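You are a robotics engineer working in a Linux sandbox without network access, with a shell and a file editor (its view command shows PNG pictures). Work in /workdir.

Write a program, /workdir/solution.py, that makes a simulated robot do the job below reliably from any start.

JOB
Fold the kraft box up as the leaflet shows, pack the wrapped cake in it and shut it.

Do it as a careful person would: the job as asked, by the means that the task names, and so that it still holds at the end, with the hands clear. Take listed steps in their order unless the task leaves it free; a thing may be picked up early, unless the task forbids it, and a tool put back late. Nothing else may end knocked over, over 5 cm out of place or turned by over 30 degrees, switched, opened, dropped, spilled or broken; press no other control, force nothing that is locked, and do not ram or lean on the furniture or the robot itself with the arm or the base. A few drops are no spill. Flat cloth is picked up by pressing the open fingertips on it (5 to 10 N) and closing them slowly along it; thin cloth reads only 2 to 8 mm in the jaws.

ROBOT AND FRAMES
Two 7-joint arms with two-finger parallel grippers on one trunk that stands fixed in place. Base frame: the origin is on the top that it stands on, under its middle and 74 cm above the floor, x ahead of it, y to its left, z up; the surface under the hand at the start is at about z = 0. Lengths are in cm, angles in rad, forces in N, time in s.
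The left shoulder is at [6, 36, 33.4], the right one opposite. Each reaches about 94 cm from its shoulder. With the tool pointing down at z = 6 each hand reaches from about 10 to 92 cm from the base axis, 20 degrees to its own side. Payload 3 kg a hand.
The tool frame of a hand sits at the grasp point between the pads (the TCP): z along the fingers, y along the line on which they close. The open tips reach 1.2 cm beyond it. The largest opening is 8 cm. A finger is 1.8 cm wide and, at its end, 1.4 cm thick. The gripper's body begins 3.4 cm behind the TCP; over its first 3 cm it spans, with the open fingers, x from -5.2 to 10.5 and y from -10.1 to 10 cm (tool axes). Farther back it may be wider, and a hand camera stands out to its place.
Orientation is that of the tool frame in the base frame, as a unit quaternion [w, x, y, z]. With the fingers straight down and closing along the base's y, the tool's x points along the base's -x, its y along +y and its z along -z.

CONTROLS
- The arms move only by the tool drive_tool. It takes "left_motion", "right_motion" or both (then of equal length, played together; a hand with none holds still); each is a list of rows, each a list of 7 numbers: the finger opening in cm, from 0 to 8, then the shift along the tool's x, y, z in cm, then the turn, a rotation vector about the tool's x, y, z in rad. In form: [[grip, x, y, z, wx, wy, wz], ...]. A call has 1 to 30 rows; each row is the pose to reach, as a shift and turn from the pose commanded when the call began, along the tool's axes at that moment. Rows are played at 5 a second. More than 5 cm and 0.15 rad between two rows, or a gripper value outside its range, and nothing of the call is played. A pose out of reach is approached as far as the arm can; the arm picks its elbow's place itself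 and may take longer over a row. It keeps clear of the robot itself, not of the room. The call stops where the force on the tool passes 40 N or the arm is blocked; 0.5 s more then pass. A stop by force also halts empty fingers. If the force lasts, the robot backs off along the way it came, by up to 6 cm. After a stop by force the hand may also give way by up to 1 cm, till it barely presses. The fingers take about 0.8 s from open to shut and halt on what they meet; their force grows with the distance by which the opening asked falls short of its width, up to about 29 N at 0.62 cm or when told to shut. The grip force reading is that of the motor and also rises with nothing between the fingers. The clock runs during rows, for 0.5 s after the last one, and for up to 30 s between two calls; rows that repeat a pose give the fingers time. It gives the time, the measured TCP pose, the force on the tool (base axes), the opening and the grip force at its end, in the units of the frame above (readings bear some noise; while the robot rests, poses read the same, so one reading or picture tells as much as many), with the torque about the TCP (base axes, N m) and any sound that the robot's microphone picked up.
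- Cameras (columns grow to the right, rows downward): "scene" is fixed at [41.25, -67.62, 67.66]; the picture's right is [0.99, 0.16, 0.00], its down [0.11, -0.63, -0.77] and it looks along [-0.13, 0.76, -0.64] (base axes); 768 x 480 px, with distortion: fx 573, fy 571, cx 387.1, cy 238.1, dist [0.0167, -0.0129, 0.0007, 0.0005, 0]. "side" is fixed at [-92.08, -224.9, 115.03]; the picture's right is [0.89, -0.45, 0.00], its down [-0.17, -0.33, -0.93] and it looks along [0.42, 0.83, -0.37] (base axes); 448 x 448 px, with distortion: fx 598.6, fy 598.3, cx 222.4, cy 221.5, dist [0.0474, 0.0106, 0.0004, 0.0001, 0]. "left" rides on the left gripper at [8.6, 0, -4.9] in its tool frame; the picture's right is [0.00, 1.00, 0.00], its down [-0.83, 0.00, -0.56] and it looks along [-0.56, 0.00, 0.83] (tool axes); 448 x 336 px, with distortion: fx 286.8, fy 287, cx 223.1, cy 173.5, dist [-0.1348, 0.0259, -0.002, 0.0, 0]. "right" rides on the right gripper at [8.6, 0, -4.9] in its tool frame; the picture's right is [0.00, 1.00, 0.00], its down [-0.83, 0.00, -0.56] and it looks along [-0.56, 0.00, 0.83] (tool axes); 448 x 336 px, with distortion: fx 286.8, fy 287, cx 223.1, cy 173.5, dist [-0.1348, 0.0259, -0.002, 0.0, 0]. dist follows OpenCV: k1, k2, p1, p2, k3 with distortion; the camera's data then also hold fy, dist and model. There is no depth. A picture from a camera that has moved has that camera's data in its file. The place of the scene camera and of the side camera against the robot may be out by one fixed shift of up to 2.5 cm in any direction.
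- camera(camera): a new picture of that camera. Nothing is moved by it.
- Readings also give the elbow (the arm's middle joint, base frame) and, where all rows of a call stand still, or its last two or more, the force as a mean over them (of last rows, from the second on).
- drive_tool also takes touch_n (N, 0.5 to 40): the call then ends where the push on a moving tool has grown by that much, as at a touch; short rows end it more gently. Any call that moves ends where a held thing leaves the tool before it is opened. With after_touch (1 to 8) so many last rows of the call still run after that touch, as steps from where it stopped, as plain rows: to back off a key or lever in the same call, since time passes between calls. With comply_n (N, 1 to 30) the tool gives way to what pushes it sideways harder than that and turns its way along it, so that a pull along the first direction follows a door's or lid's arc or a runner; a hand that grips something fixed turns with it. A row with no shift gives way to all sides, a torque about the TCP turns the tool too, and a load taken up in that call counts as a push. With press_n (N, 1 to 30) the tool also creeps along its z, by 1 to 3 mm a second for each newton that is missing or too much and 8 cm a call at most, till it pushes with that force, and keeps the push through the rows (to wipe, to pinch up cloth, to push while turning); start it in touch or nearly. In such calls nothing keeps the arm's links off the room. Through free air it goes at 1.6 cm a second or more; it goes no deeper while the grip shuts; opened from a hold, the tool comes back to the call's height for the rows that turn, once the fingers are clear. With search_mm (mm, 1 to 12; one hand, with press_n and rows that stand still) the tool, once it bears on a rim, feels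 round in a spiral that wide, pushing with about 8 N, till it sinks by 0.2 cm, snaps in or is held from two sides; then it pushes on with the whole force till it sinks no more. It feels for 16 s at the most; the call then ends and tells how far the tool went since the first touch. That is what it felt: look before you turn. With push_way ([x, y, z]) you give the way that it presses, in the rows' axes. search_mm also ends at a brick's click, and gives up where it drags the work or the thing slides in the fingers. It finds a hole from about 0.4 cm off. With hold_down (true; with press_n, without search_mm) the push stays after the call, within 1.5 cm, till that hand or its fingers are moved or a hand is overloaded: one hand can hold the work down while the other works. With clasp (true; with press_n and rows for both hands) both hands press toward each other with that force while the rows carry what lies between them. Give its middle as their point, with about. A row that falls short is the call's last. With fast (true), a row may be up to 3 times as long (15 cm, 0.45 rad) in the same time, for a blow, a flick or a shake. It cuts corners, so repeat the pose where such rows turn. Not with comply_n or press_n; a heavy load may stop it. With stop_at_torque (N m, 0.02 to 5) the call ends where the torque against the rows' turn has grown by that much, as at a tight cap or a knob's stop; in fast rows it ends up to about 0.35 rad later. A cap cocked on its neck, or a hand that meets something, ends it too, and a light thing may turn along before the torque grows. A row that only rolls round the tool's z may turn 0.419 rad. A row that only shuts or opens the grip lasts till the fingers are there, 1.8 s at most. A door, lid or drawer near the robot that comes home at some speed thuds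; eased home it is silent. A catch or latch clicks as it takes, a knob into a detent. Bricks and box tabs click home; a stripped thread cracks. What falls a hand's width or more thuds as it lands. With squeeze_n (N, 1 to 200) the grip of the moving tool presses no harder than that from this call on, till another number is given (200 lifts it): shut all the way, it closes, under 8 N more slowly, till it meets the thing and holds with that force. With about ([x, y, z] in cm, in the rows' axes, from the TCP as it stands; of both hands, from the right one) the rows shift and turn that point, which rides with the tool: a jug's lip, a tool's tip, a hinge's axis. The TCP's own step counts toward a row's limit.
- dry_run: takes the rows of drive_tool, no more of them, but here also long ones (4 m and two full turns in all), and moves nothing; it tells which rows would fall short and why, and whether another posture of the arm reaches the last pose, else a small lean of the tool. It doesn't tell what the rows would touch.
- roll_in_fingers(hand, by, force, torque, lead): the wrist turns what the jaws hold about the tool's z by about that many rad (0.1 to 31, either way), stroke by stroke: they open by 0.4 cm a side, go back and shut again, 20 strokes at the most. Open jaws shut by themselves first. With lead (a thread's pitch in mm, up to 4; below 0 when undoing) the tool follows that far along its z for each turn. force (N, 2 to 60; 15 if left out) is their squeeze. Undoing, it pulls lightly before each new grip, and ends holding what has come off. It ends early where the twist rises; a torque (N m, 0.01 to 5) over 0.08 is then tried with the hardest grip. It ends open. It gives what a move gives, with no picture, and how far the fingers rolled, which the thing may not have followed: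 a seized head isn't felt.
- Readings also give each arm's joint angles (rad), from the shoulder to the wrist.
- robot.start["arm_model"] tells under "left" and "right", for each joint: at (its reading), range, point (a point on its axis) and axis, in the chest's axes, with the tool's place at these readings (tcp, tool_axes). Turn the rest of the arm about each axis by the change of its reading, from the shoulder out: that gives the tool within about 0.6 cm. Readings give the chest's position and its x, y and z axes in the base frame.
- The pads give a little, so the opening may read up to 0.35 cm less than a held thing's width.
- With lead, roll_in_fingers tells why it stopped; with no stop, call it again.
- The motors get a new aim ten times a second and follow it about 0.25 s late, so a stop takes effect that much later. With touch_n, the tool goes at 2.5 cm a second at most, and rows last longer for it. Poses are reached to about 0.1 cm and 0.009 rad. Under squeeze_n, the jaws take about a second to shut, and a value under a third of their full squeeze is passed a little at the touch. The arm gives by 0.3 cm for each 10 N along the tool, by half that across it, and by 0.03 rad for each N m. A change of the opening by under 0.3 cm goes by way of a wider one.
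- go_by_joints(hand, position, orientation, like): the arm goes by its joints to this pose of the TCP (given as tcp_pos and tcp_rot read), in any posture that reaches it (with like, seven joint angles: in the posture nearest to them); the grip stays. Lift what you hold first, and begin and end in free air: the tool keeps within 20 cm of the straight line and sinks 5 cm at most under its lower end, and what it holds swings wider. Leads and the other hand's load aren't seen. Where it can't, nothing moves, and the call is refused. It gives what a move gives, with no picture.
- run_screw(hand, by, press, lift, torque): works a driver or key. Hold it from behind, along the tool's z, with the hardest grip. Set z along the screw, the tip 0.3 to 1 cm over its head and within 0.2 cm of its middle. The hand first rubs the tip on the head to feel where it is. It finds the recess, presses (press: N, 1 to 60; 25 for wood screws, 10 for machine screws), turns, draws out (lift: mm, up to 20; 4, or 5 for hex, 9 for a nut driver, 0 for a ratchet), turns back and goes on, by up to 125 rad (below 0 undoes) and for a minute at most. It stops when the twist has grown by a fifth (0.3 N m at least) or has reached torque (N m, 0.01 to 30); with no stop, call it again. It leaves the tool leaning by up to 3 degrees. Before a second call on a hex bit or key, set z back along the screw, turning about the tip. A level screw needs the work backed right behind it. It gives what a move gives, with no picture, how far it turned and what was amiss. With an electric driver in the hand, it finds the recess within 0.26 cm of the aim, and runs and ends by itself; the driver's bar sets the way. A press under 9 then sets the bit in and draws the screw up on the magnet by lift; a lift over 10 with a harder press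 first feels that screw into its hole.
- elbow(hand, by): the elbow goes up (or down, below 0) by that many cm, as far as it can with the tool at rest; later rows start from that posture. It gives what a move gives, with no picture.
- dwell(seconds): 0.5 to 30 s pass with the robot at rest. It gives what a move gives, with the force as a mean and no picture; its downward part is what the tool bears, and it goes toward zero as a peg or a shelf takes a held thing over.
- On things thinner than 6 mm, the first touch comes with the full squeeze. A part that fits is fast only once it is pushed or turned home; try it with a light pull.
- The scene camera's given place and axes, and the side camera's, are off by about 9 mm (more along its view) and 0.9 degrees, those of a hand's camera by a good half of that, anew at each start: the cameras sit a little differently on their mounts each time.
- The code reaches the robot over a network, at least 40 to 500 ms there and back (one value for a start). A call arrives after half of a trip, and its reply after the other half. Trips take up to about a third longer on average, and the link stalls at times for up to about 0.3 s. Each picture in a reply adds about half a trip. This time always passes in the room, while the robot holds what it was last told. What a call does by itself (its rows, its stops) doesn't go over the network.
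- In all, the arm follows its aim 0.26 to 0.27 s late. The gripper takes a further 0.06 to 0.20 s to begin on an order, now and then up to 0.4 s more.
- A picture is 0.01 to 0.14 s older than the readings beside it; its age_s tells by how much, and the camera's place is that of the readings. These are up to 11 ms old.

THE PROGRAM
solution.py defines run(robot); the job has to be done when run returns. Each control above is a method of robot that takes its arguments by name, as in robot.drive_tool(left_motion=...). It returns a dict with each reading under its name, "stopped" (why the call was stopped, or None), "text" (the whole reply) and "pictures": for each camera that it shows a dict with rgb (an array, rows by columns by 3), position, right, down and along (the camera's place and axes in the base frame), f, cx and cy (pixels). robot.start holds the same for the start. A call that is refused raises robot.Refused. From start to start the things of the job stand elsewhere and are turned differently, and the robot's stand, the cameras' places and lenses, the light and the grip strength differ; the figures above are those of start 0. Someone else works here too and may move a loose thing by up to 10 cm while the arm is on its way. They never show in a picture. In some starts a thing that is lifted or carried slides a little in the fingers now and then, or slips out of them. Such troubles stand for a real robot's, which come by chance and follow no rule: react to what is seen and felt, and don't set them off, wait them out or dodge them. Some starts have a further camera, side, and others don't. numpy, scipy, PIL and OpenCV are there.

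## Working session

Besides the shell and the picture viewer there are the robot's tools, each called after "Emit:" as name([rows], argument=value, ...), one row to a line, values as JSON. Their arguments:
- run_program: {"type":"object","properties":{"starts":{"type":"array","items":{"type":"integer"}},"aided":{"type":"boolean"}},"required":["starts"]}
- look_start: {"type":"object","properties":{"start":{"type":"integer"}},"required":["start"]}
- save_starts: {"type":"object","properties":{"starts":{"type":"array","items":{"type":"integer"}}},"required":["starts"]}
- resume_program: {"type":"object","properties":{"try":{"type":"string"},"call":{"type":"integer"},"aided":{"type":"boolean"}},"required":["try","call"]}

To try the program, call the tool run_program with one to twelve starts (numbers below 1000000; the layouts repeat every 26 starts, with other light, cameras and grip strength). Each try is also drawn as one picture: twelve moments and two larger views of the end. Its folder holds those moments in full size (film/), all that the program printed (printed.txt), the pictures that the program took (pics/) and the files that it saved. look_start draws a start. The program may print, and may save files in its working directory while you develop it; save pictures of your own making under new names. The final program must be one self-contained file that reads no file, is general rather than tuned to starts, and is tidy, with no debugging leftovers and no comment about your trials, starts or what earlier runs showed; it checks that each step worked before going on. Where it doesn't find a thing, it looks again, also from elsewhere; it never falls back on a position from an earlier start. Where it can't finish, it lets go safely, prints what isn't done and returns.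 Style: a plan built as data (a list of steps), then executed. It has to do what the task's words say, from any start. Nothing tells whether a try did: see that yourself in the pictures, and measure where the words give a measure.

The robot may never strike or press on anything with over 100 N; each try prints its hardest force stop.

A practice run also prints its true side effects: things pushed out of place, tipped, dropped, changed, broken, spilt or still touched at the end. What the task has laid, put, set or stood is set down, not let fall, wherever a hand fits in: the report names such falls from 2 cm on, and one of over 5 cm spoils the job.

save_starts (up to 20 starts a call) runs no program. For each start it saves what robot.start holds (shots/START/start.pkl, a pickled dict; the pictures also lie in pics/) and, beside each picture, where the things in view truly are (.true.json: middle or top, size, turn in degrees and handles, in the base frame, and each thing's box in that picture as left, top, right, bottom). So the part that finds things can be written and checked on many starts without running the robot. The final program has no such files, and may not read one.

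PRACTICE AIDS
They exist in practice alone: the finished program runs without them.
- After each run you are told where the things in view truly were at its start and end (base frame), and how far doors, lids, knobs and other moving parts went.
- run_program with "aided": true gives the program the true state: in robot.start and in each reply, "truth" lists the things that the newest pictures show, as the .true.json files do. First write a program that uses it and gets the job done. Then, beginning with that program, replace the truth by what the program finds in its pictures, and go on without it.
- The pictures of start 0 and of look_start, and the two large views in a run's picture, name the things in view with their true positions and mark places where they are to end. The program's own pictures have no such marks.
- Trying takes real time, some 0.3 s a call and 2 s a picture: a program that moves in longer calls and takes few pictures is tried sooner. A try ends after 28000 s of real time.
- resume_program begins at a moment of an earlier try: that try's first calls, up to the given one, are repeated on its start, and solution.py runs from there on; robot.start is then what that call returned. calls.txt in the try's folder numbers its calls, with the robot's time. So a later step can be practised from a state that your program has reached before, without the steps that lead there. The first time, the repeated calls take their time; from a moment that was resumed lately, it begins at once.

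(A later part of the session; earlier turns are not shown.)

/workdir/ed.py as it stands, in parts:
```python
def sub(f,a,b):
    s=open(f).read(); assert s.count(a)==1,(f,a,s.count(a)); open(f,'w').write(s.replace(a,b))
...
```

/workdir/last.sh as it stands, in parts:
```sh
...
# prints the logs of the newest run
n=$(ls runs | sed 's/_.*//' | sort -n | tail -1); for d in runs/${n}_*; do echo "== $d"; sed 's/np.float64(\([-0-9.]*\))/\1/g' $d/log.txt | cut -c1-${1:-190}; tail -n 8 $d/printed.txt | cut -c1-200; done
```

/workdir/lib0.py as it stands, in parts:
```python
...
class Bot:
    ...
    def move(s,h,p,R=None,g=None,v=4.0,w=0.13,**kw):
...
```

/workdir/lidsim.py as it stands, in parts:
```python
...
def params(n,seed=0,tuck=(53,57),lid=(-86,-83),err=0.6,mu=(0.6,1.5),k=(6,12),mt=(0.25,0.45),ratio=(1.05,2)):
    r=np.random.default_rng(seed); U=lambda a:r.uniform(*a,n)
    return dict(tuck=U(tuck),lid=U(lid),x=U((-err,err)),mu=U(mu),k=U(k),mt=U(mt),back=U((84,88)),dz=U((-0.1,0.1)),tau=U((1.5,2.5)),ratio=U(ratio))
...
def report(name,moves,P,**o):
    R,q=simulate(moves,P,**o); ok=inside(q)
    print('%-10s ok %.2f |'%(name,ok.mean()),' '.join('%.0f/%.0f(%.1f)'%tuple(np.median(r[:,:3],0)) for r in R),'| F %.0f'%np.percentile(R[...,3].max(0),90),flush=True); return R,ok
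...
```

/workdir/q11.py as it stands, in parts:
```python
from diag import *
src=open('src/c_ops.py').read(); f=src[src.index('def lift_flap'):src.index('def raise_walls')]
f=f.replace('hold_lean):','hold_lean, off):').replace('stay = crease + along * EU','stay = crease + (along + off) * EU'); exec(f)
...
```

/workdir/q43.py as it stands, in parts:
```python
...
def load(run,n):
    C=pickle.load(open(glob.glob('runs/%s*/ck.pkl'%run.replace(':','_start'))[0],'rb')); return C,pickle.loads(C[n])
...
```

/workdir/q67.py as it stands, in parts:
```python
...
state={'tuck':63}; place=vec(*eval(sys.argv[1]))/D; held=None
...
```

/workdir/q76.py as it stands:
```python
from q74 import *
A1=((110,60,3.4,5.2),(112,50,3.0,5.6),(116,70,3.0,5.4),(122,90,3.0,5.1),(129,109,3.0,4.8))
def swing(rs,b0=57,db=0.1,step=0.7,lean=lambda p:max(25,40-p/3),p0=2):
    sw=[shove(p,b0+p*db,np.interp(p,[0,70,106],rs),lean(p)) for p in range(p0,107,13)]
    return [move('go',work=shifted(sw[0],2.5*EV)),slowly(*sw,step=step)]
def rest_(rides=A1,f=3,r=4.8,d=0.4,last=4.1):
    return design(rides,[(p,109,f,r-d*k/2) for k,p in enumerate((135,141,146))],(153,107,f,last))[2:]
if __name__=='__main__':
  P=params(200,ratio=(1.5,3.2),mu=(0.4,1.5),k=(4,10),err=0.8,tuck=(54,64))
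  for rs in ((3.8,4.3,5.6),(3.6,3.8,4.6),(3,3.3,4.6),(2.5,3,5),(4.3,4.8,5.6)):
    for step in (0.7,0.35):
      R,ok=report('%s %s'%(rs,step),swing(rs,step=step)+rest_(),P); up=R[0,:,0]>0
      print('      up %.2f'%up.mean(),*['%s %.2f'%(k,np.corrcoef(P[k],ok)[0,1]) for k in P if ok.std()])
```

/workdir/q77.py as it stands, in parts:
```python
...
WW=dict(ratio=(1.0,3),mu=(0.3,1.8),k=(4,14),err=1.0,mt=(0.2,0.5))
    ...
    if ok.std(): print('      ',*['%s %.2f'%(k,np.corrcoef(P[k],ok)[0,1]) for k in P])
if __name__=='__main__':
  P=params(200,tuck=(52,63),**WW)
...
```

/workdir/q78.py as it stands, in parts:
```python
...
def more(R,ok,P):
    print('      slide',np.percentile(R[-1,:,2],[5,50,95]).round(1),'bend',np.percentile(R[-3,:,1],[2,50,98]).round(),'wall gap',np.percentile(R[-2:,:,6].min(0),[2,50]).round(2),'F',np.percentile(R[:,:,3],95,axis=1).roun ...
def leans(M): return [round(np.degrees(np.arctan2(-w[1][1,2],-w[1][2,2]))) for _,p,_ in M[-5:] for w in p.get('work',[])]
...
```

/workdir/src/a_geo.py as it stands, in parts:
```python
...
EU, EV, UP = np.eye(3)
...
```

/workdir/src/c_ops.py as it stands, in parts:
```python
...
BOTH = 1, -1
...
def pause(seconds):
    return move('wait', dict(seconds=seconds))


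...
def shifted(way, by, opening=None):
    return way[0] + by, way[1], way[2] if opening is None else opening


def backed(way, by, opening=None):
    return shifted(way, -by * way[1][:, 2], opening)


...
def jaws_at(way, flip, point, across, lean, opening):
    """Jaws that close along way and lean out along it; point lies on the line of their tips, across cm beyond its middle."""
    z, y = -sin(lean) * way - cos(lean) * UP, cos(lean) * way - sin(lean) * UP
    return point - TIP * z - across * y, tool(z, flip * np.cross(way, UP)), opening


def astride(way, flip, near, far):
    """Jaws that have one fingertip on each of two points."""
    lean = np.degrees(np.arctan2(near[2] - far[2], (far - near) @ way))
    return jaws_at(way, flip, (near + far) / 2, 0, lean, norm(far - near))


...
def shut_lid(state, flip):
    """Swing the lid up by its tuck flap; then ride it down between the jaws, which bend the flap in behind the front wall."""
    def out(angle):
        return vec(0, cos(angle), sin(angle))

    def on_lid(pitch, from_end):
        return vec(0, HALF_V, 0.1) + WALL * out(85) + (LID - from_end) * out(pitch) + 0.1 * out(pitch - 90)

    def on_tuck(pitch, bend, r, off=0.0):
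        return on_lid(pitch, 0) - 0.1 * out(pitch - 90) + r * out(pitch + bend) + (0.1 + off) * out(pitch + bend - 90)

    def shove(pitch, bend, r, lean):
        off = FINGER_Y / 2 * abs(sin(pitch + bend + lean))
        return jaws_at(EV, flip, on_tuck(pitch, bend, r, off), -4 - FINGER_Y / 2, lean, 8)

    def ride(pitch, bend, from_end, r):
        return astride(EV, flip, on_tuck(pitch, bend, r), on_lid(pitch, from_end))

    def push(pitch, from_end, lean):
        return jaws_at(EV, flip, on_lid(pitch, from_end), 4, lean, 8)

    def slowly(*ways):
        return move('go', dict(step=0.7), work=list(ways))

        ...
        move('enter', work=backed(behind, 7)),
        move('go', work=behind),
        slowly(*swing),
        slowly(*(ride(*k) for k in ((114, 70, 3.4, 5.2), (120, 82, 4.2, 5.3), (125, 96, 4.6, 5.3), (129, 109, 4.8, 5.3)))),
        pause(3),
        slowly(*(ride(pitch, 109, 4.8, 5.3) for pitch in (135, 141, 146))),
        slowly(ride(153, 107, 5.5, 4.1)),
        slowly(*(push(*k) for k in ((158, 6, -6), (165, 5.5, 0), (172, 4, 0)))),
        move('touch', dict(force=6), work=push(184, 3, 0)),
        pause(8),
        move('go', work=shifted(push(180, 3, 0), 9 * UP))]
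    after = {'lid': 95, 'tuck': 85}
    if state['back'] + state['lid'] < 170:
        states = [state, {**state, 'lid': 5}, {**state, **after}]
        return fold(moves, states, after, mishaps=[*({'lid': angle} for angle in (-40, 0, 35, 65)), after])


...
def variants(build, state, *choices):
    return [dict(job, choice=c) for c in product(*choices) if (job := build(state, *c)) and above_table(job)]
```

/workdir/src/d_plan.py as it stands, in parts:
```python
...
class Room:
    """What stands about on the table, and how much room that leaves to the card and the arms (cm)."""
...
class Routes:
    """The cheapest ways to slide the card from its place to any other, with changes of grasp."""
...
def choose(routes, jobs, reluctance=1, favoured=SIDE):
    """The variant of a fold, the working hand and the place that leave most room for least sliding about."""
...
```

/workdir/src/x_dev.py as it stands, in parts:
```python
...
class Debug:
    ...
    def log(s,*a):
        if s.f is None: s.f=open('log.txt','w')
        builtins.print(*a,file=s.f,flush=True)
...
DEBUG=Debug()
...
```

```bash
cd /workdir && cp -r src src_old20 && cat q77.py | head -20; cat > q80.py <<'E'
from q79 import *
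def full2(pitch0,tuck,f=3.6,rs=(5.2,5.1,4.8,4.5),b=111,last=((153,107,3.6,3.9),(158,103,3.6,3.1)),pushes=((163,3.6,-8),(172,3.3,0)),behind=0,back=1,less=5):
    def way(p,*k): return ride(max(p,pitch0-behind),*k)
    rides=[way(p,bb,f,r) for p,bb,r in zip((112,116,122,129),(min(50,tuck-less),70,90,b),rs)]
    first=backed(rides[0],back)
    return [move('go',work=backed(first,7)),move('go',work=first),slowly(*rides,step=0.5),pause(3),
        slowly(*(way(p,b,f,rs[-1]) for p in (135,141,146))),slowly(*(ride(*k) for k in last),step=0.5),slowly(*(push(*k) for k in pushes),step=0.3)]
if __name__=='__main__':
  for lid,tuck in ((43,45),(34,64)):
    P=params(100,tuck=(tuck-6,tuck+6),lid=(lid-5,lid+5),**WW)
    for o in ({},dict(behind=4),dict(behind=8),dict(behind=12),dict(behind=6,less=15)):
        R,ok=report('%d/%d %s'%(lid,tuck,o),full2(86+lid,tuck,**o),P); more(R,ok,P)
E
time python3 q80.py
```

```text
from q76 import *
def full(pitch0,tuck,pushes=((158,6,-6),(165,5.5,0),(172,4,0)),last=(153,107,3,4.1),f=3,b=109):
    def way(p,*k): return ride(max(p,pitch0),*k)
    rides=[way(112,min(50,tuck-5),f,5.4),way(116,70,f,5.3),way(122,90,f,5.0),way(129,b,f,4.7)]
    if pitch0<100:
        sw=[shove(p,57+p/10,np.interp(p,[0,70,106],[3.4,3.6,4.6]),max(25,40-p/3)) for p in range(2,107,13) if p>pitch0-20]
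        first=shifted(sw[0],2.5*EV); rides=[ride(110,60,3.4,5.0)]+rides
    else: sw=[]; first=backed(rides[0],1)
    return [move('go',work=backed(first,7)),move('go',work=first),*([slowly(*sw,step=0.5)] if sw else []),slowly(*rides),pause(3),
        slowly(*(way(p,b,f,r) for p,r in ((135,4.6),(141,4.5),(146,4.4)))),slowly(ride(*last)),slowly(*(push(*k) for k in pushes))]
WW=dict(ratio=(1.0,3),mu=(0.3,1.8),k=(4,14),err=1.0,mt=(0.2,0.5))
def corr(P,ok): 
    if ok.std(): print('      ',*['%s %.2f'%(k,np.corrcoef(P[k],ok)[0,1]) for k in P])
if __name__=='__main__':
  P=params(200,tuck=(52,63),**WW)
  report('OLD',OLD,P)
  for o in ({},dict(pushes=((158,4,-10),(165,4,0),(172,4,0))),dict(pushes=((160,3.5,-15),(166,3.5,-5),(172,3.5,0))),dict(last=(153,107,4,4.1)),dict(last=(155,106,3,3.8),pushes=((160,3.5,-15),(166,3.5,-5),(172,3.5,0))),dict(f=3.4),dict(b=112)):
    R,ok=report('new',full(1,55,**o)[1:],P); print('     ',o,'slide',np.percentile(R[-1,:,2],[5,50,95]).round(1),'bend',np.percentile(R[-3,:,1],[2,50,98]).round()); corr(P,ok)
43/45 {}   ok 0.61 | 44/46(0.0) 46/103(0.1) 46/103(0.1) 62/103(0.1) 73/98(0.1) 86/91(-0.0) | F 13
      slide [-0.5 -0.   1.7] bend [ 43. 103. 114.] wall gap [0.6  0.83] F [ 6. 13.  5.  4.  7. 10.] by [2 4]
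       tuck -0.01 lid -0.26 x 0.40 mu 0.46 k -0.28 mt 0.08 back -0.10 dz -0.13 tau 0.05 ratio -0.15
43/45 {'behind': 4} ok 0.41 | 44/46(0.0) 48/94(0.3) 48/94(0.3) 64/95(0.2) 74/81(0.2) 87/54(-0.1) | F 13
      slide [-0.8 -0.1  1.9] bend [ 43.  95. 112.] wall gap [0.61 0.9 ] F [ 0. 14.  5.  5.  8. 12.] by [2 4]
       tuck -0.14 lid -0.32 x 0.47 mu 0.42 k -0.26 mt 0.20 back -0.21 dz -0.15 tau 0.07 ratio -0.03
43/45 {'behind': 8} ok 0.14 | 44/46(0.0) 48/77(0.1) 48/77(0.1) 64/76(0.1) 74/64(0.1) 85/14(-0.2) | F 14
      slide [-1.1 -0.2  0.9] bend [ 45.  76. 109.] wall gap [0.6  0.85] F [ 0. 15.  4.  4.  8. 12.] by [2 4]
       tuck -0.07 lid -0.38 x 0.34 mu 0.31 k -0.11 mt -0.01 back -0.07 dz -0.03 tau 0.02 ratio -0.03
43/45 {'behind': 12} ok 0.08 | 44/46(0.0) 55/77(1.3) 55/77(1.3) 71/75(1.3) 76/64(1.3) 86/42(0.6) | F 13
      slide [-0.6  0.6  2.5] bend [ 49.  75. 109.] wall gap [0.6  1.22] F [ 0. 14.  2.  3.  4. 12.] by [2 4]
       tuck 0.12 lid -0.26 x 0.12 mu 0.28 k -0.23 mt 0.30 back -0.19 dz 0.07 tau 0.01 ratio -0.06
43/45 {'behind': 6, 'less': 15} ok 0.27 | 44/46(0.0) 49/88(0.2) 49/88(0.2) 64/86(0.2) 74/71(0.2) 86/16(-0.1) | F 14
      slide [-1.1 -0.1  1.5] bend [ 43.  86. 111.] wall gap [0.61 0.88] F [ 0. 14.  4.  5.  5. 12.] by [2 4]
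       tuck -0.05 lid -0.39 x 0.35 mu 0.38 k -0.18 mt 0.16 back -0.19 dz -0.14 tau -0.02 ratio -0.16
34/64 {}   ok 0.88 | 35/65(0.0) 44/109(0.0) 44/109(0.0) 61/108(0.0) 72/101(0.0) 86/92(-0.1) | F 10
      slide [-0.6 -0.1  0.9] bend [ 91. 108. 119.] wall gap [0.59 0.77] F [ 7. 12.  4.  4.  8. 10.] by [2 3]
       tuck 0.10 lid -0.23 x 0.38 mu 0.02 k -0.13 mt 0.23 back -0.05 dz -0.07 tau 0.12 ratio 0.11
34/64 {'behind': 4} ok 0.82 | 35/65(0.0) 46/106(0.0) 46/106(0.0) 63/105(0.0) 73/99(0.1) 87/91(-0.0) | F 6
      slide [-0.5 -0.   2.1] bend [ 83. 105. 116.] wall gap [0.62 0.82] F [0. 4. 4. 4. 7. 5.] by [ 2 22]
       tuck 0.03 lid -0.23 x 0.35 mu 0.12 k -0.23 mt 0.42 back -0.14 dz -0.12 tau 0.10 ratio 0.11
34/64 {'behind': 8} ok 0.81 | 35/65(0.0) 47/106(0.0) 47/106(0.0) 63/105(0.0) 73/99(0.1) 87/91(-0.0) | F 6
      slide [-0.5 -0.   2.1] bend [ 83. 105. 115.] wall gap [0.62 0.82] F [0. 4. 4. 4. 6. 5.] by [ 2 22]
       tuck 0.07 lid -0.18 x 0.38 mu 0.09 k -0.23 mt 0.39 back -0.17 dz -0.09 tau 0.13 ratio 0.15
34/64 {'behind': 12} ok 0.81 | 35/65(0.0) 47/106(0.0) 47/106(0.0) 63/105(0.0) 73/99(0.1) 87/91(-0.0) | F 6
      slide [-0.5 -0.   2.1] bend [ 83. 105. 115.] wall gap [0.62 0.82] F [0. 4. 4. 4. 6. 5.] by [ 2 22]
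       tuck 0.07 lid -0.18 x 0.38 mu 0.09 k -0.23 mt 0.39 back -0.17 dz -0.09 tau 0.13 ratio 0.15
34/64 {'behind': 6, 'less': 15} ok 0.81 | 35/65(0.0) 46/106(0.0) 46/106(0.0) 63/105(0.0) 73/99(0.1) 87/91(-0.0) | F 6
      slide [-0.5 -0.   2.1] bend [ 83. 105. 115.] wall gap [0.62 0.82] F [0. 4. 4. 4. 6. 5.] by [ 2 21]
       tuck 0.07 lid -0.18 x 0.38 mu 0.09 k -0.23 mt 0.39 back -0.17 dz -0.09 tau 0.13 ratio 0.15
real	0m17.504s
user	0m17.376s
sys	0m0.135s
```

```bash
cd /workdir && cat > q81.py <<'E'
from q80 import *
for lid,tuck in ((43,45),(34,64),(22,63),(52,50),(60,65)):
    P=params(100,tuck=(tuck-6,tuck+6),lid=(lid-5,lid+5),**WW)
    for o in ({},dict(behind=-4),dict(behind=-8),dict(behind=-12),dict(behind=-8,less=0)):
        M=full2(86+lid,tuck,**o); R,ok=report('%d/%d %s'%(lid,tuck,o),M,P)
        if o.get('behind')==-8: more(R,ok,P); print(leans(M),[round(w[2],1) for w in M[2][1]['work']])
E
time python3 q81.py
```

```text
43/45 {}   ok 0.61 | 44/46(0.0) 46/103(0.1) 46/103(0.1) 62/103(0.1) 73/98(0.1) 86/91(-0.0) | F 13
43/45 {'behind': -4} ok 0.49 | 44/46(0.0) 49/102(0.3) 49/102(0.3) 61/101(0.3) 73/97(0.4) 86/90(0.1) | F 19
43/45 {'behind': -8} ok 0.30 | 44/47(0.0) 50/90(0.1) 50/90(0.1) 59/89(0.1) 70/74(0.2) 85/49(0.2) | F 25
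      slide [-0.3  0.2  2.1] bend [ 52.  89. 115.] wall gap [0.59 0.82] F [26. 13.  5.  4. 13. 12.] by [3 2]
       tuck 0.42 lid 0.49 x -0.10 mu 0.04 k -0.17 mt 0.14 back 0.00 dz 0.05 tau 0.12 ratio 0.02
[19, 1, -10, -21, -21, -25, -30, -29, -24, -8, 0] [np.float64(8.4), np.float64(7.3), np.float64(6.1), np.float64(4.8)]
43/45 {'behind': -12} ok 0.10 | 45/47(0.0) 50/68(0.0) 50/68(0.0) 55/67(0.0) 62/60(0.1) 67/45(0.0) | F 24
43/45 {'behind': -8, 'less': 0} ok 0.23 | 44/47(0.0) 49/67(0.0) 49/67(0.0) 58/67(0.0) 67/61(0.1) 85/46(0.1) | F 24
      slide [-0.7  0.1  1.9] bend [ 51.  67. 115.] wall gap [0.59 0.78] F [25. 13.  4.  4. 14. 13.] by [3 2]
       tuck 0.39 lid 0.55 x -0.04 mu 0.01 k -0.18 mt 0.13 back -0.03 dz 0.05 tau 0.07 ratio -0.05
[16, 1, -10, -21, -21, -25, -30, -29, -24, -8, 0] [np.float64(8.2), np.float64(7.3), np.float64(6.1), np.float64(4.8)]
34/64 {}   ok 0.88 | 35/65(0.0) 44/109(0.0) 44/109(0.0) 61/108(0.0) 72/101(0.0) 86/92(-0.1) | F 10
34/64 {'behind': -4} ok 0.94 | 35/65(0.0) 42/111(0.0) 42/111(0.0) 59/111(0.0) 71/102(0.0) 86/92(-0.1) | F 15
34/64 {'behind': -8} ok 0.79 | 35/65(-0.0) 38/111(0.0) 38/111(0.0) 55/111(-0.0) 68/102(0.1) 85/93(-0.0) | F 22
      slide [-0.4 -0.   1.6] bend [ 75. 111. 121.] wall gap [0.59 0.75] F [23. 13.  4.  5. 10. 13.] by [2 3]
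       tuck 0.06 lid 0.37 x -0.19 mu 0.01 k -0.08 mt 0.12 back 0.25 dz -0.18 tau -0.05 ratio -0.06
[22, 10, -1, -13, -19, -25, -30, -29, -24, -8, 0] [np.float64(8.1), np.float64(7.3), np.float64(6.1), np.float64(4.8)]
34/64 {'behind': -12} ok 0.42 | 35/65(-0.0) 38/108(-0.1) 38/108(-0.1) 51/107(-0.1) 61/100(0.2) 67/65(0.2) | F 23
34/64 {'behind': -8, 'less': 0} ok 0.79 | 35/65(-0.0) 38/111(0.0) 38/111(0.0) 55/111(-0.0) 68/102(0.1) 85/93(-0.0) | F 22
      slide [-0.4 -0.   1.6] bend [ 75. 111. 121.] wall gap [0.59 0.75] F [23. 13.  4.  5. 10. 13.] by [2 3]
       tuck 0.06 lid 0.37 x -0.19 mu 0.01 k -0.08 mt 0.12 back 0.25 dz -0.18 tau -0.05 ratio -0.06
[22, 10, -1, -13, -19, -25, -30, -29, -24, -8, 0] [np.float64(8.1), np.float64(7.3), np.float64(6.1), np.float64(4.8)]
22/63 {}   ok 0.99 | 22/64(0.0) 41/112(-0.0) 41/112(-0.0) 58/112(-0.0) 71/103(0.0) 86/92(-0.1) | F 13
22/63 {'behind': -4} ok 0.99 | 22/64(0.0) 41/112(-0.0) 41/112(-0.0) 58/112(-0.0) 71/103(0.0) 86/92(-0.1) | F 13
22/63 {'behind': -8} ok 0.78 | 23/64(-0.0) 38/112(-0.0) 38/112(-0.0) 55/112(-0.0) 68/103(0.0) 85/93(-0.0) | F 21
      slide [-0.4 -0.   2. ] bend [ 77. 112. 121.] wall gap [0.59 0.74] F [22. 13.  5.  6. 12.  8.] by [2 3]
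       tuck 0.09 lid 0.45 x -0.26 mu -0.11 k 0.00 mt 0.08 back 0.23 dz -0.11 tau 0.04 ratio 0.02
[34, 22, 5, -13, -19, -25, -30, -29, -24, -8, 0] [np.float64(8.1), np.float64(7.3), np.float64(6.1), np.float64(4.8)]
22/63 {'behind': -12} ok 0.41 | 23/64(-0.0) 33/107(-0.1) 33/107(-0.1) 50/106(-0.1) 60/91(0.2) 67/67(0.4) | F 22
22/63 {'behind': -8, 'less': 0} ok 0.78 | 23/64(-0.0) 38/112(-0.0) 38/112(-0.0) 55/112(-0.0) 68/103(0.0) 85/93(-0.0) | F 21
      slide [-0.4 -0.   2. ] bend [ 77. 112. 121.] wall gap [0.59 0.74] F [22. 13.  5.  6. 12.  8.] by [2 3]
       tuck 0.09 lid 0.45 x -0.26 mu -0.11 k 0.00 mt 0.08 back 0.23 dz -0.11 tau 0.04 ratio 0.02
[34, 22, 5, -13, -19, -25, -30, -29, -24, -8, 0] [np.float64(8.1), np.float64(7.3), np.float64(6.1), np.float64(4.8)]
52/50 {}   ok 0.56 | 53/51(0.0) 55/101(0.1) 55/102(0.1) 62/101(0.1) 74/98(0.1) 87/90(-0.0) | F 12
52/50 {'behind': -4} ok 0.51 | 53/51(0.0) 58/102(0.3) 58/102(0.3) 62/102(0.3) 73/98(0.3) 86/90(0.0) | F 15
52/50 {'behind': -8} ok 0.29 | 53/52(0.0) 58/96(0.2) 58/96(0.2) 58/96(0.2) 70/81(0.3) 85/55(0.2) | F 23
      slide [-0.7  0.2  2.1] bend [ 55.  96. 115.] wall gap [0.59 0.84] F [24. 12.  4.  4. 12. 13.] by [2 3]
       tuck 0.42 lid 0.50 x -0.10 mu -0.01 k -0.20 mt 0.14 back 0.02 dz 0.09 tau 0.16 ratio 0.03
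[7, -8, -19, -30, -30, -30, -30, -29, -24, -8, 0] [np.float64(8.2), np.float64(7.3), np.float64(6.1), np.float64(4.8)]
52/50 {'behind': -12} ok 0.05 | 54/52(0.0) 58/69(0.0) 58/69(0.0) 58/69(0.0) 61/60(0.2) 67/49(0.1) | F 24
52/50 {'behind': -8, 'less': 0} ok 0.24 | 54/52(0.0) 57/77(0.0) 57/77(0.0) 57/77(0.0) 68/64(0.1) 84/50(0.0) | F 23
      slide [-4.1  0.   1.8] bend [ 54.  77. 115.] wall gap [0.59 0.77] F [24. 14.  4.  4. 13. 13.] by [3 2]
       tuck 0.35 lid 0.57 x -0.01 mu -0.05 k -0.20 mt 0.07 back -0.00 dz 0.11 tau 0.08 ratio 0.03
[4, -8, -19, -30, -30, -30, -30, -29, -24, -8, 0] [np.float64(8.1), np.float64(7.3), np.float64(6.1), np.float64(4.8)]
60/65 {}   ok 0.60 | 61/66(0.0) 62/103(0.0) 62/103(0.0) 62/103(0.0) 73/98(0.0) 87/90(0.0) | F 11
60/65 {'behind': -4} ok 0.25 | 60/66(0.0) 64/97(0.2) 64/97(0.2) 64/97(0.2) 72/83(0.3) 86/58(0.0) | F 14
60/65 {'behind': -8} ok 0.15 | 61/66(0.0) 66/95(0.7) 66/95(0.7) 66/95(0.7) 69/84(0.8) 84/60(0.4) | F 22
      slide [-1.   0.4  2.3] bend [ 66.  95. 108.] wall gap [-0.23 -0.01] F [23. 14. 11. 11. 14. 13.] by [3 4]
       tuck -0.00 lid -0.18 x 0.05 mu 0.19 k -0.18 mt 0.21 back -0.14 dz -0.27 tau -0.01 ratio -0.13
[-4, -16, -27, -38, -38, -38, -38, -29, -24, -8, 0] [np.float64(8.1), np.float64(7.3), np.float64(6.1), np.float64(4.8)]
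60/65 {'behind': -12} ok 0.00 | 61/66(0.0) 67/91(1.6) 67/91(1.6) 67/91(1.6) 63/79(1.7) 71/63(2.0) | F 22
60/65 {'behind': -8, 'less': 0} ok 0.15 | 61/66(0.0) 66/95(0.7) 66/95(0.7) 66/95(0.7) 69/84(0.8) 84/60(0.4) | F 22
      slide [-1.   0.4  2.3] bend [ 66.  95. 108.] wall gap [-0.23 -0.01] F [23. 14. 11. 11. 14. 13.] by [3 4]
       tuck -0.00 lid -0.18 x 0.05 mu 0.19 k -0.18 mt 0.21 back -0.14 dz -0.27 tau -0.01 ratio -0.13
[-4, -16, -27, -38, -38, -38, -38, -29, -24, -8, 0] [np.float64(8.1), np.float64(7.3), np.float64(6.1), np.float64(4.8)]
real	0m40.493s
user	0m40.460s
sys	0m0.058s
```

```bash
cd /workdir && cat ed.py && cat > /tmp/e1.py <<'E'
from ed import *
f='src/c_ops.py'
s=open(f).read()
a=s.index("    def ride(pitch, bend, from_end, r):"); b=s.index("        move('touch', dict(force=6), work=push(184")
new='''    def ride(pitch, bend, r):
        pitch = max(pitch, start)
        return astride(EV, flip, on_tuck(pitch, bend, r), on_lid(pitch, 3.6))

    def push(pitch, from_end, lean):
        return jaws_at(EV, flip, on_lid(pitch, from_end), 4, lean, 8)

    def slowly(step, *ways):
        return move('go', dict(step=step), work=list(ways))

    start = min(state['back'] + state['lid'], 146)
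    bend = [ride(*k) for k in ((112, min(50, state['tuck'] - 5), 5.2), (116, 70, 5.1), (122, 90, 4.8), (129, 111, 4.5))]
    bend[0] = shifted(bend[0], 0, min(bend[0][2], 8))  # the lid leans on the back finger before the flap is bent
    first, swing = backed(bend[0], 1), []
    if start < 100:
        swing = [shove(p, 57 + p / 10, np.interp(p, [0, 70, 106], [3.4, 3.6, 4.6]), max(25, 40 - p / 3))
                 for p in range(2, 107, 13) if p > start - 20]
        first, swing, bend = shifted(swing[0], 2.5 * EV), [slowly(0.5, *swing)], [ride(110, 62, 5), *bend]
    moves = [
        move('enter', work=backed(first, 7)),
        move('go', work=first),
        *swing,
        slowly(0.5, *bend),
        pause(3),
        slowly(0.7, *(ride(pitch, 111, 4.5) for pitch in (135, 141, 146))),
        slowly(0.5, ride(153, 107, 3.9), ride(158, 103, 3.1)),
        slowly(0.3, push(163, 3.6, -8), push(172, 3.3, 0)),
'''
open(f,'w').write(s[:a]+new+s[b:])
E
PYTHONPATH=. python3 /tmp/e1.py && sed -n '/^def shut_lid/,/^def above_table/p' src/c_ops.py && cat src/e_rig.py && cat vb.py | head -20; cat q43.py q67.py
```

```text
def sub(f,a,b):
    s=open(f).read(); assert s.count(a)==1,(f,a,s.count(a)); open(f,'w').write(s.replace(a,b))
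def between(f,a,b,new):
    s=open(f).read(); i=s.index(a); j=s.index(b,i+1) if b else len(s); open(f,'w').write(s[:i]+new+s[j:])
def shut_lid(state, flip):
    """Swing the lid up by its tuck flap; then ride it down between the jaws, which bend the flap in behind the front wall."""
    def out(angle):
        return vec(0, cos(angle), sin(angle))

    def on_lid(pitch, from_end):
        return vec(0, HALF_V, 0.1) + WALL * out(85) + (LID - from_end) * out(pitch) + 0.1 * out(pitch - 90)

    def on_tuck(pitch, bend, r, off=0.0):
        return on_lid(pitch, 0) - 0.1 * out(pitch - 90) + r * out(pitch + bend) + (0.1 + off) * out(pitch + bend - 90)

    def shove(pitch, bend, r, lean):
        off = FINGER_Y / 2 * abs(sin(pitch + bend + lean))
        return jaws_at(EV, flip, on_tuck(pitch, bend, r, off), -4 - FINGER_Y / 2, lean, 8)

    def ride(pitch, bend, r):
        pitch = max(pitch, start)
        return astride(EV, flip, on_tuck(pitch, bend, r), on_lid(pitch, 3.6))

    def push(pitch, from_end, lean):
        return jaws_at(EV, flip, on_lid(pitch, from_end), 4, lean, 8)

    def slowly(step, *ways):
        return move('go', dict(step=step), work=list(ways))

    start = min(state['back'] + state['lid'], 146)
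    bend = [ride(*k) for k in ((112, min(50, state['tuck'] - 5), 5.2), (116, 70, 5.1), (122, 90, 4.8), (129, 111, 4.5))]
    bend[0] = shifted(bend[0], 0, min(bend[0][2], 8))  # the lid leans on the back finger before the flap is bent
    first, swing = backed(bend[0], 1), []
    if start < 100:
        swing = [shove(p, 57 + p / 10, np.interp(p, [0, 70, 106], [3.4, 3.6, 4.6]), max(25, 40 - p / 3))
                 for p in range(2, 107, 13) if p > start - 20]
        first, swing, bend = shifted(swing[0], 2.5 * EV), [slowly(0.5, *swing)], [ride(110, 62, 5), *bend]
    moves = [
        move('enter', work=backed(first, 7)),
        move('go', work=first),
        *swing,
        slowly(0.5, *bend),
        pause(3),
        slowly(0.7, *(ride(pitch, 111, 4.5) for pitch in (135, 141, 146))),
        slowly(0.5, ride(153, 107, 3.9), ride(158, 103, 3.1)),
        slowly(0.3, push(163, 3.6, -8), push(172, 3.3, 0)),
        move('touch', dict(force=6), work=push(184, 3, 0)),
        pause(8),
        move('go', work=shifted(push(180, 3, 0), 9 * UP))]
    after = {'lid': 95, 'tuck': 85}
    if state['back'] + state['lid'] < 170:
        states = [state, {**state, 'lid': 5}, {**state, **after}]
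        return fold(moves, states, after, mishaps=[*({'lid': angle} for angle in (-40, 0, 35, 65)), after])


def above_table(job):


# ---------------------------------------------------------------- driving the robot

class Rig:
    """The robot's controls, with absolute waypoints in the base frame."""

    def __init__(self, robot):
        self.robot, self.last, self.clicks = robot, robot.start, 0
        self.aim = {hand: self.measured(hand) for hand in SIDE}

    def call(self, control, **arguments):
        try:
            reply = getattr(self.robot, control)(**arguments)
        except self.robot.Refused as refusal:
            DEBUG.log('   refused', control, str(refusal)[:200])
            raise Refused(str(refusal)) from None
        if 'left_tcp_pos' in reply:
            self.last = reply
        self.clicks += str(reply.get('heard', '')).count('click')
        DEBUG.reply(reply)
        return reply

    def reading(self, hand, name):
        return np.array(self.last[f'{hand}_{name}'], float)

    def measured(self, hand):
        R = Rotation.from_quat(np.roll(self.reading(hand, 'tcp_rot'), -1)).as_matrix()
        return self.reading(hand, 'tcp_pos'), R, float(np.clip(self.reading(hand, 'gripper_width'), 0, 8))

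    def spheres(self, hand):
        return forward(hand, self.reading(hand, 'joint angles')[None])[2][0]

    def resync(self, hand):
        """Count further moves from where the hand really is."""
        self.aim[hand] = *self.measured(hand)[:2], self.aim[hand][2]

    def play(self, paths, step=4.0, **options):
        """Move hands through waypoints; tells whether they came to the end."""
        rows, at = {hand: [] for hand in paths}, {hand: self.aim[hand] for hand in paths}
        for ways in zip(*paths.values()):
            count = max(strides(at[hand], way, step) for hand, way in zip(paths, ways))
            for hand, way in zip(paths, ways):
                rows[hand] += between(at[hand], way, count)
                at[hand] = way
        done = 0
        while done < len(rows[hand]):
            motions, part = {}, {hand: rows[hand][done:done + 30] for hand in paths}
            for hand in paths:
                p0, R0, _ = self.aim[hand]
                motions[hand + '_motion'] = [np.r_[np.clip(g, 0, 8), R0.T @ (p - p0), rotvec(R0.T @ R)].tolist()
                                             for p, R, g in part[hand]]
            reply = self.call('drive_tool', **motions, **options)
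            self.aim.update({hand: part[hand][-1] for hand in paths})
            DEBUG.motion(self, motions, options)
            miss = max(norm(self.measured(hand)[0] - self.aim[hand][0]) for hand in paths)
            if not reply['stopped'] and ('out of reach' not in reply['text'] or miss < 0.3):
                done += 30
                continue
            for hand in paths:
                self.resync(hand)
            slipped = re.search(r'row (\d+).*left the tool', reply['stopped'] or '')
            if not slipped:
                return False
            rest = {hand: rows[hand][done + int(slipped[1]) - 1:] for hand in paths}
            return self.play(rest, step, **options)
        return True

    def go(self, paths, **options):
        if not self.play(paths, **options):
            raise Failed('a hand was stopped on its way')

    def settle(self, hand, way):
        """Reach a waypoint in free air as exactly as the readings allow."""
        for _ in range(3):
            self.resync(hand)
            self.go({hand: [way, way]})
            miss = abs(self.measured(hand)[0] - way[0])
            if miss.max() < 0.05 and miss[2] < 0.025:
                break
        self.resync(hand)

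    def jump(self, hand, q):
        """Go to a posture by the joints."""
        p, R, _ = forward(hand, q[None])
        reply = self.call('go_by_joints', hand=hand, position=p[0].tolist(), like=q.tolist(),
                          orientation=np.roll(Rotation.from_matrix(R[0]).as_quat(), 1).tolist())
        self.resync(hand)
        if reply['stopped']:
            raise Failed('an arm was stopped on its way')

    def mend_posture(self, hand):
        """Bring the elbow back to where the plans take it to be, in steps that leave the tool in its place."""
        p, R, _ = self.aim[hand]
        (goal, spare, spheres), q = posture(hand, p, R), self.reading(hand, 'joint angles')
        bow = norm(forward(hand, np.array([q + goal]) / 2)[0] - p)
        if spare > 0 and bow < 5 and norm(spheres - self.spheres(hand), axis=1).max() > 2:
            DEBUG.log('   mend %.1f bow %.1f' % (norm(spheres - self.spheres(hand), axis=1).max(), bow), (goal - q).round(2))
            with suppress(Refused):
                for stop in follow(hand, np.linspace(q, goal, 2 + int(np.sqrt(bow / 0.35)))[1:], p, R):
                    self.jump(hand, stop)
import sys,time,glob,warnings
from vw import *
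warnings.simplefilter('ignore')
exec(''.join(open(f).read() for f in sorted(glob.glob('src/[a-x]_*.py'))).replace('def run(robot)','def _run(robot)'))
np.set_printoptions(suppress=True,precision=2,linewidth=170)
def mkview(v,cams,edges=None):
    L=v['last']; arms={h:forward(h,np.array(L[h+'_joint angles'])[None])[2][0] for h in SIDE}
    fs=[finger_spheres(vec(*L[h+'_tcp_pos']),Rotation.from_quat(np.roll(L[h+'_tcp_rot'],-1)).as_matrix(),L[h+'_gripper_width']) for h in SIDE]
    w=View(cams[v['hand']],v['pic'],np.concatenate([blockers(arms,v["hand"]),*fs]),edges); w.v=v; return w
def undist(w):
    p=w.v['pic']; lens=np.array([[w.f,0,p['cx']],[0,p['fy'],p['cy']],[0,0,1]]); ideal=np.array([[w.f,0,MIDDLE[0]],[0,w.f,MIDDLE[1]],[0,0,1]])
    im=cv2.remap(p['rgb'],*cv2.initUndistortRectifyMap(lens,vec(*p['dist']),None,ideal,CANVAS,cv2.CV_32FC1),cv2.INTER_LINEAR)
    m=np.isnan(w.burnt); im[m]=im[m]*[.6,.6,1]; return im
def draw(w,polys,col=(0,0,255),im=None,k=1):
    im=cv2.resize(undist(w),None,fx=k,fy=k,interpolation=cv2.INTER_CUBIC) if im is None else im
    for c in polys: cv2.polylines(im,[np.int32(np.clip((w.pixels(around(c,1))+.5)*k-.5,-1e4,1e4)*8)],True,col,1,cv2.LINE_AA,3)
    return im
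def tplace(v):
    DEBUG.fresh=v['fresh']; return true_place(v['T'])
def pl(t): return vec(t['centre'][0],t['centre'][1],rad(t['yaw']))
from vb import *
import pickle
def load(run,n):
    C=pickle.load(open(glob.glob('runs/%s*/ck.pkl'%run.replace(':','_start'))[0],'rb')); return C,pickle.loads(C[n])
def mkjob(run,n,last=None):
    C,(d,cams,clicks,aim,room,step,mid)=load(run,n)
    job=Job.__new__(Job); job.__dict__.update(d); job.room=Room(); room.pop('parked'); job.room.__dict__.update(room)
    rig=Rig.__new__(Rig); rig.aim=aim; job.rig=rig
    V=[v for v in views(glob.glob('runs/%s*/views.pkl'%run.replace(':','_start'))[0]) if v['n']<=n]; rig.last=dict(V[-1]['last'])
    for h in SIDE:
        if norm(rig.reading(h,'tcp_pos')-aim[h][0])>0.5: rig.last[h+'_joint angles']=posture(h,*aim[h][:2])[0]
    return job,mid,C
if __name__=='__main__':
    C,_=load('070:89',589); print([ (k,pickle.loads(C[k])[-1]) for k in C if k>566])
    job,mid,C=mkjob('070:89',589); print(job.place*D,job.state,job.room.things)
    j=shut_lid(job.state,-1); way=job.world(j['moves'][0][1]['work'][0]); hand='left'
    goal,spare,S=posture(hand,*way[:2]); gaps=partial(job.gaps,hand,job.card())
    print(way[0],way[1][:,2],goal,spare,gaps(goal[None]),job.rig.reading(hand,'joint angles'),gaps(job.rig.reading(hand,'joint angles')[None]))
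    ds=doorstep(hand,goal,gaps); print(ds,forward(hand,ds[None])[0],gaps(ds[None]))
    for e in (goal,ds):
        ends=np.array([job.rig.reading(hand,'joint angles'),e]); print(gaps(np.linspace(*ends,12)).round(1))
        try: print(clear_way(hand,ends,gaps,job.random))
        except Blocked: print('blocked')
from q66 import *
DEBUG.log=lambda *a:None
def nearest(r,jobs):
    out=[]
    for job,w in product(jobs,SIDE):
        g=(OTHER[w],job['grasp']) if job['grasp'] else None
        if g and g not in r.grasps: continue
        live=np.flatnonzero(np.isfinite(r.cost[r.layer(g)]))
        if len(live):
            sp=r.room.fold_room(r.places[live],r.room.card_room(r.places[live],card_points(*job['states'])),job,w,r.state,-2); i=sp.argmax(); out.append((sp[i],r.places[live[i]],job,w))
    out.sort(key=lambda x:-x[0])
    return ''.join('\n      %.1f %s %s %s %s'%(sp,(p*[1,1,57.3]).round(),w,j['choice'],why(r.room,p,j,w,r.state)) for sp,p,j,w in out[:2])
state={'tuck':63}; place=vec(*eval(sys.argv[1]))/D; held=None
for _,b,*ch in PLAN:
  while variants(b,state,*ch):
    r=Routes(room,place,state,held); jobs=variants(b,state,*ch); name=b.__name__
    try: job,w,legs,spare=choose(r,jobs); place=legs[-1][1][-1] if legs else place
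    except Failed: print(name,'NONE',np.isfinite(r.cost[0]).sum(),nearest(r,jobs),flush=True); job=jobs[0]; state={**state,**job['after']}; held=None; continue
    print('%-10s %-5s %s spare %.1f'%(name,w,np.r_[place[:2],np.degrees(wrap(place[2]))].round(),spare),job['choice'],[(g[0][0]+str(g[1][0])[0],len(p)) for g,p in legs],why(room,place,job,w,state) if spare<1.3 else '',flush=True)
    state={**state,**job['after']}; held=(OTHER[w],job['grasp']) if job['grasp'] else None
    if b is lower_cake: room=room.without_cake()
```

```bash
cd /workdir && cat > /tmp/e2.py <<'E'
from ed import *
f='src/c_ops.py'
sub(f,"""    bend = [ride(*k) for k in ((112, min(50, state['tuck'] - 5), 5.2), (116, 70, 5.1), (122, 90, 4.8), (129, 111, 4.5))]
    bend[0] = shifted(bend[0], 0, min(bend[0][2], 8))  # the lid leans on the back finger before the flap is bent
    first, swing = backed(bend[0], 1), []
""","""    slack = min(50, state['tuck'] - 5)  # the lid has to lean on the back finger before its flap is bent, or the box slides
    squeeze = [ride(112, slack, 5.2), ride(116, 70, 5.1), ride(122, 90, 4.8), ride(129, 111, 4.5)]
    first, swing = backed(squeeze[0], 1), []
""")
sub(f,"first, swing, bend = shifted(swing[0], 2.5 * EV), [slowly(0.5, *swing)], [ride(110, 62, 5), *bend]","first, swing, squeeze = shifted(swing[0], 2.5 * EV), [slowly(0.5, *swing)], [ride(110, 62, 5), *squeeze]")
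sub(f,"slowly(0.5, *bend),","slowly(0.5, *squeeze),")
E
PYTHONPATH=. python3 /tmp/e2.py && cat > q82.py <<'E'
from q79 import *
from q43 import mkjob,load
import pickle
P=params(150,tuck=(52,63),**WW)
M=shut_lid({'back':85,'lid':-84,'tuck':55},1)['moves']
R,ok=report('src',M[1:-2],P); more(R,ok,P)
DEBUG.log=lambda *a:None
old={}; exec(open('src_old20/c_ops.py').read().split('def shut_lid')[1].split('def above_table')[0].join(['def shut_old','']),globals())
for d in sorted(glob.glob('runs/078_start*'))+sorted(glob.glob('runs/075_start*')):
    run=d[5:].replace('_start',':')
    try: C=pickle.load(open(d+'/ck.pkl','rb'))
    except Exception as e: print(run,e); continue
    ns=[int(l.split()[1]) for l in open(d+'/log.txt') if l.startswith('CK') and 'shut_lid' in l]
    if not ns: continue
    dd,cams,clicks,aim,room,step,mid=pickle.loads(C[ns[0]]); r=Room(); room.pop('parked'); r.__dict__.update(room)
    routes=Routes(r,dd['place'],dd['state'],dd['held'],[]); out=[]
    for b in (shut_old,shut_lid):
        try: job,w,legs,spare=choose(routes,variants(b,dd['state'],BOTH)); out.append('%s %.1f %s'%(w,spare,[len(p) for g,p in legs]))
        except Failed: out.append('NONE')
    print(run,*out,sep=' | ',flush=True)
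E
time python3 q82.py
```

```text
src        ok 0.54 | 20/69(-0.0) 42/113(-0.0) 42/113(-0.0) 59/113(-0.0) 71/105(-0.0) 86/92(-0.1) 98/80(-0.1) | F 13
      slide [-1.1 -0.1  0.1] bend [ 97. 105. 119.] wall gap [0.58 0.73] F [ 1.  7.  6.  6.  8.  7. 13.] by [3 2]
       tuck -0.12 lid -0.10 x 0.10 mu 0.04 k 0.08 mt -0.08 back -0.25 dz 0.77 tau -0.04 ratio -0.01
078:183 | right 2.6 [1] | right 2.2 [1]
078:184 | left 2.1 [1, 3] | left 2.0 [1, 6]
078:185 | right 4.5 [1, 13] | right 3.8 [1, 15]
078:188 | right 2.3 [1, 5] | right 2.3 [1, 5]
078:190 | left 2.6 [1] | left 2.6 [1]
078:191 | left 2.6 [1, 6] | left 2.2 [1, 7]
078:195 | right 2.2 [1, 11] | left 2.7 [1, 13]
078:196 | right 3.3 [1, 4] | right 2.2 [1, 6]
078:197 | left 1.9 [1] | left 2.8 [1, 3]
078:200 | right 3.2 [1, 13] | right 2.0 [1, 13]
078:203 | right 5.5 [1, 13] | right 4.0 [1, 15]
078:205 | right 2.7 [1, 3] | right 2.1 [1, 5]
075:157 | right 3.9 [1, 13] | right 2.3 [1, 13]
075:158 | left 1.8 [1] | left 2.4 [1, 9]
075:159 | left 2.3 [1, 9] | left 2.4 [1, 11]
075:161 | right 2.0 [1, 11] | right 2.3 [1, 12]
075:162 [Errno 2] No such file or directory: 'runs/075_start162/ck.pkl'
075:164 | left 1.8 [1] | left 2.3 [1, 3]
075:165 | right 2.4 [1, 7] | left 2.8 [1, 10]
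075:166 | right 2.1 [1, 23] | right 1.5 [1, 25]
075:169 | right 2.3 [1, 9] | left 3.1 [1, 15]
075:171 | left 2.6 [1] | left 1.4 [1]
075:174 | left 2.5 [1, 13] | left 2.2 [1, 15]
075:175 | right 2.8 [1] | right 3.4 [1, 3]
real	1m55.738s
user	1m46.198s
sys	0m9.294s
```

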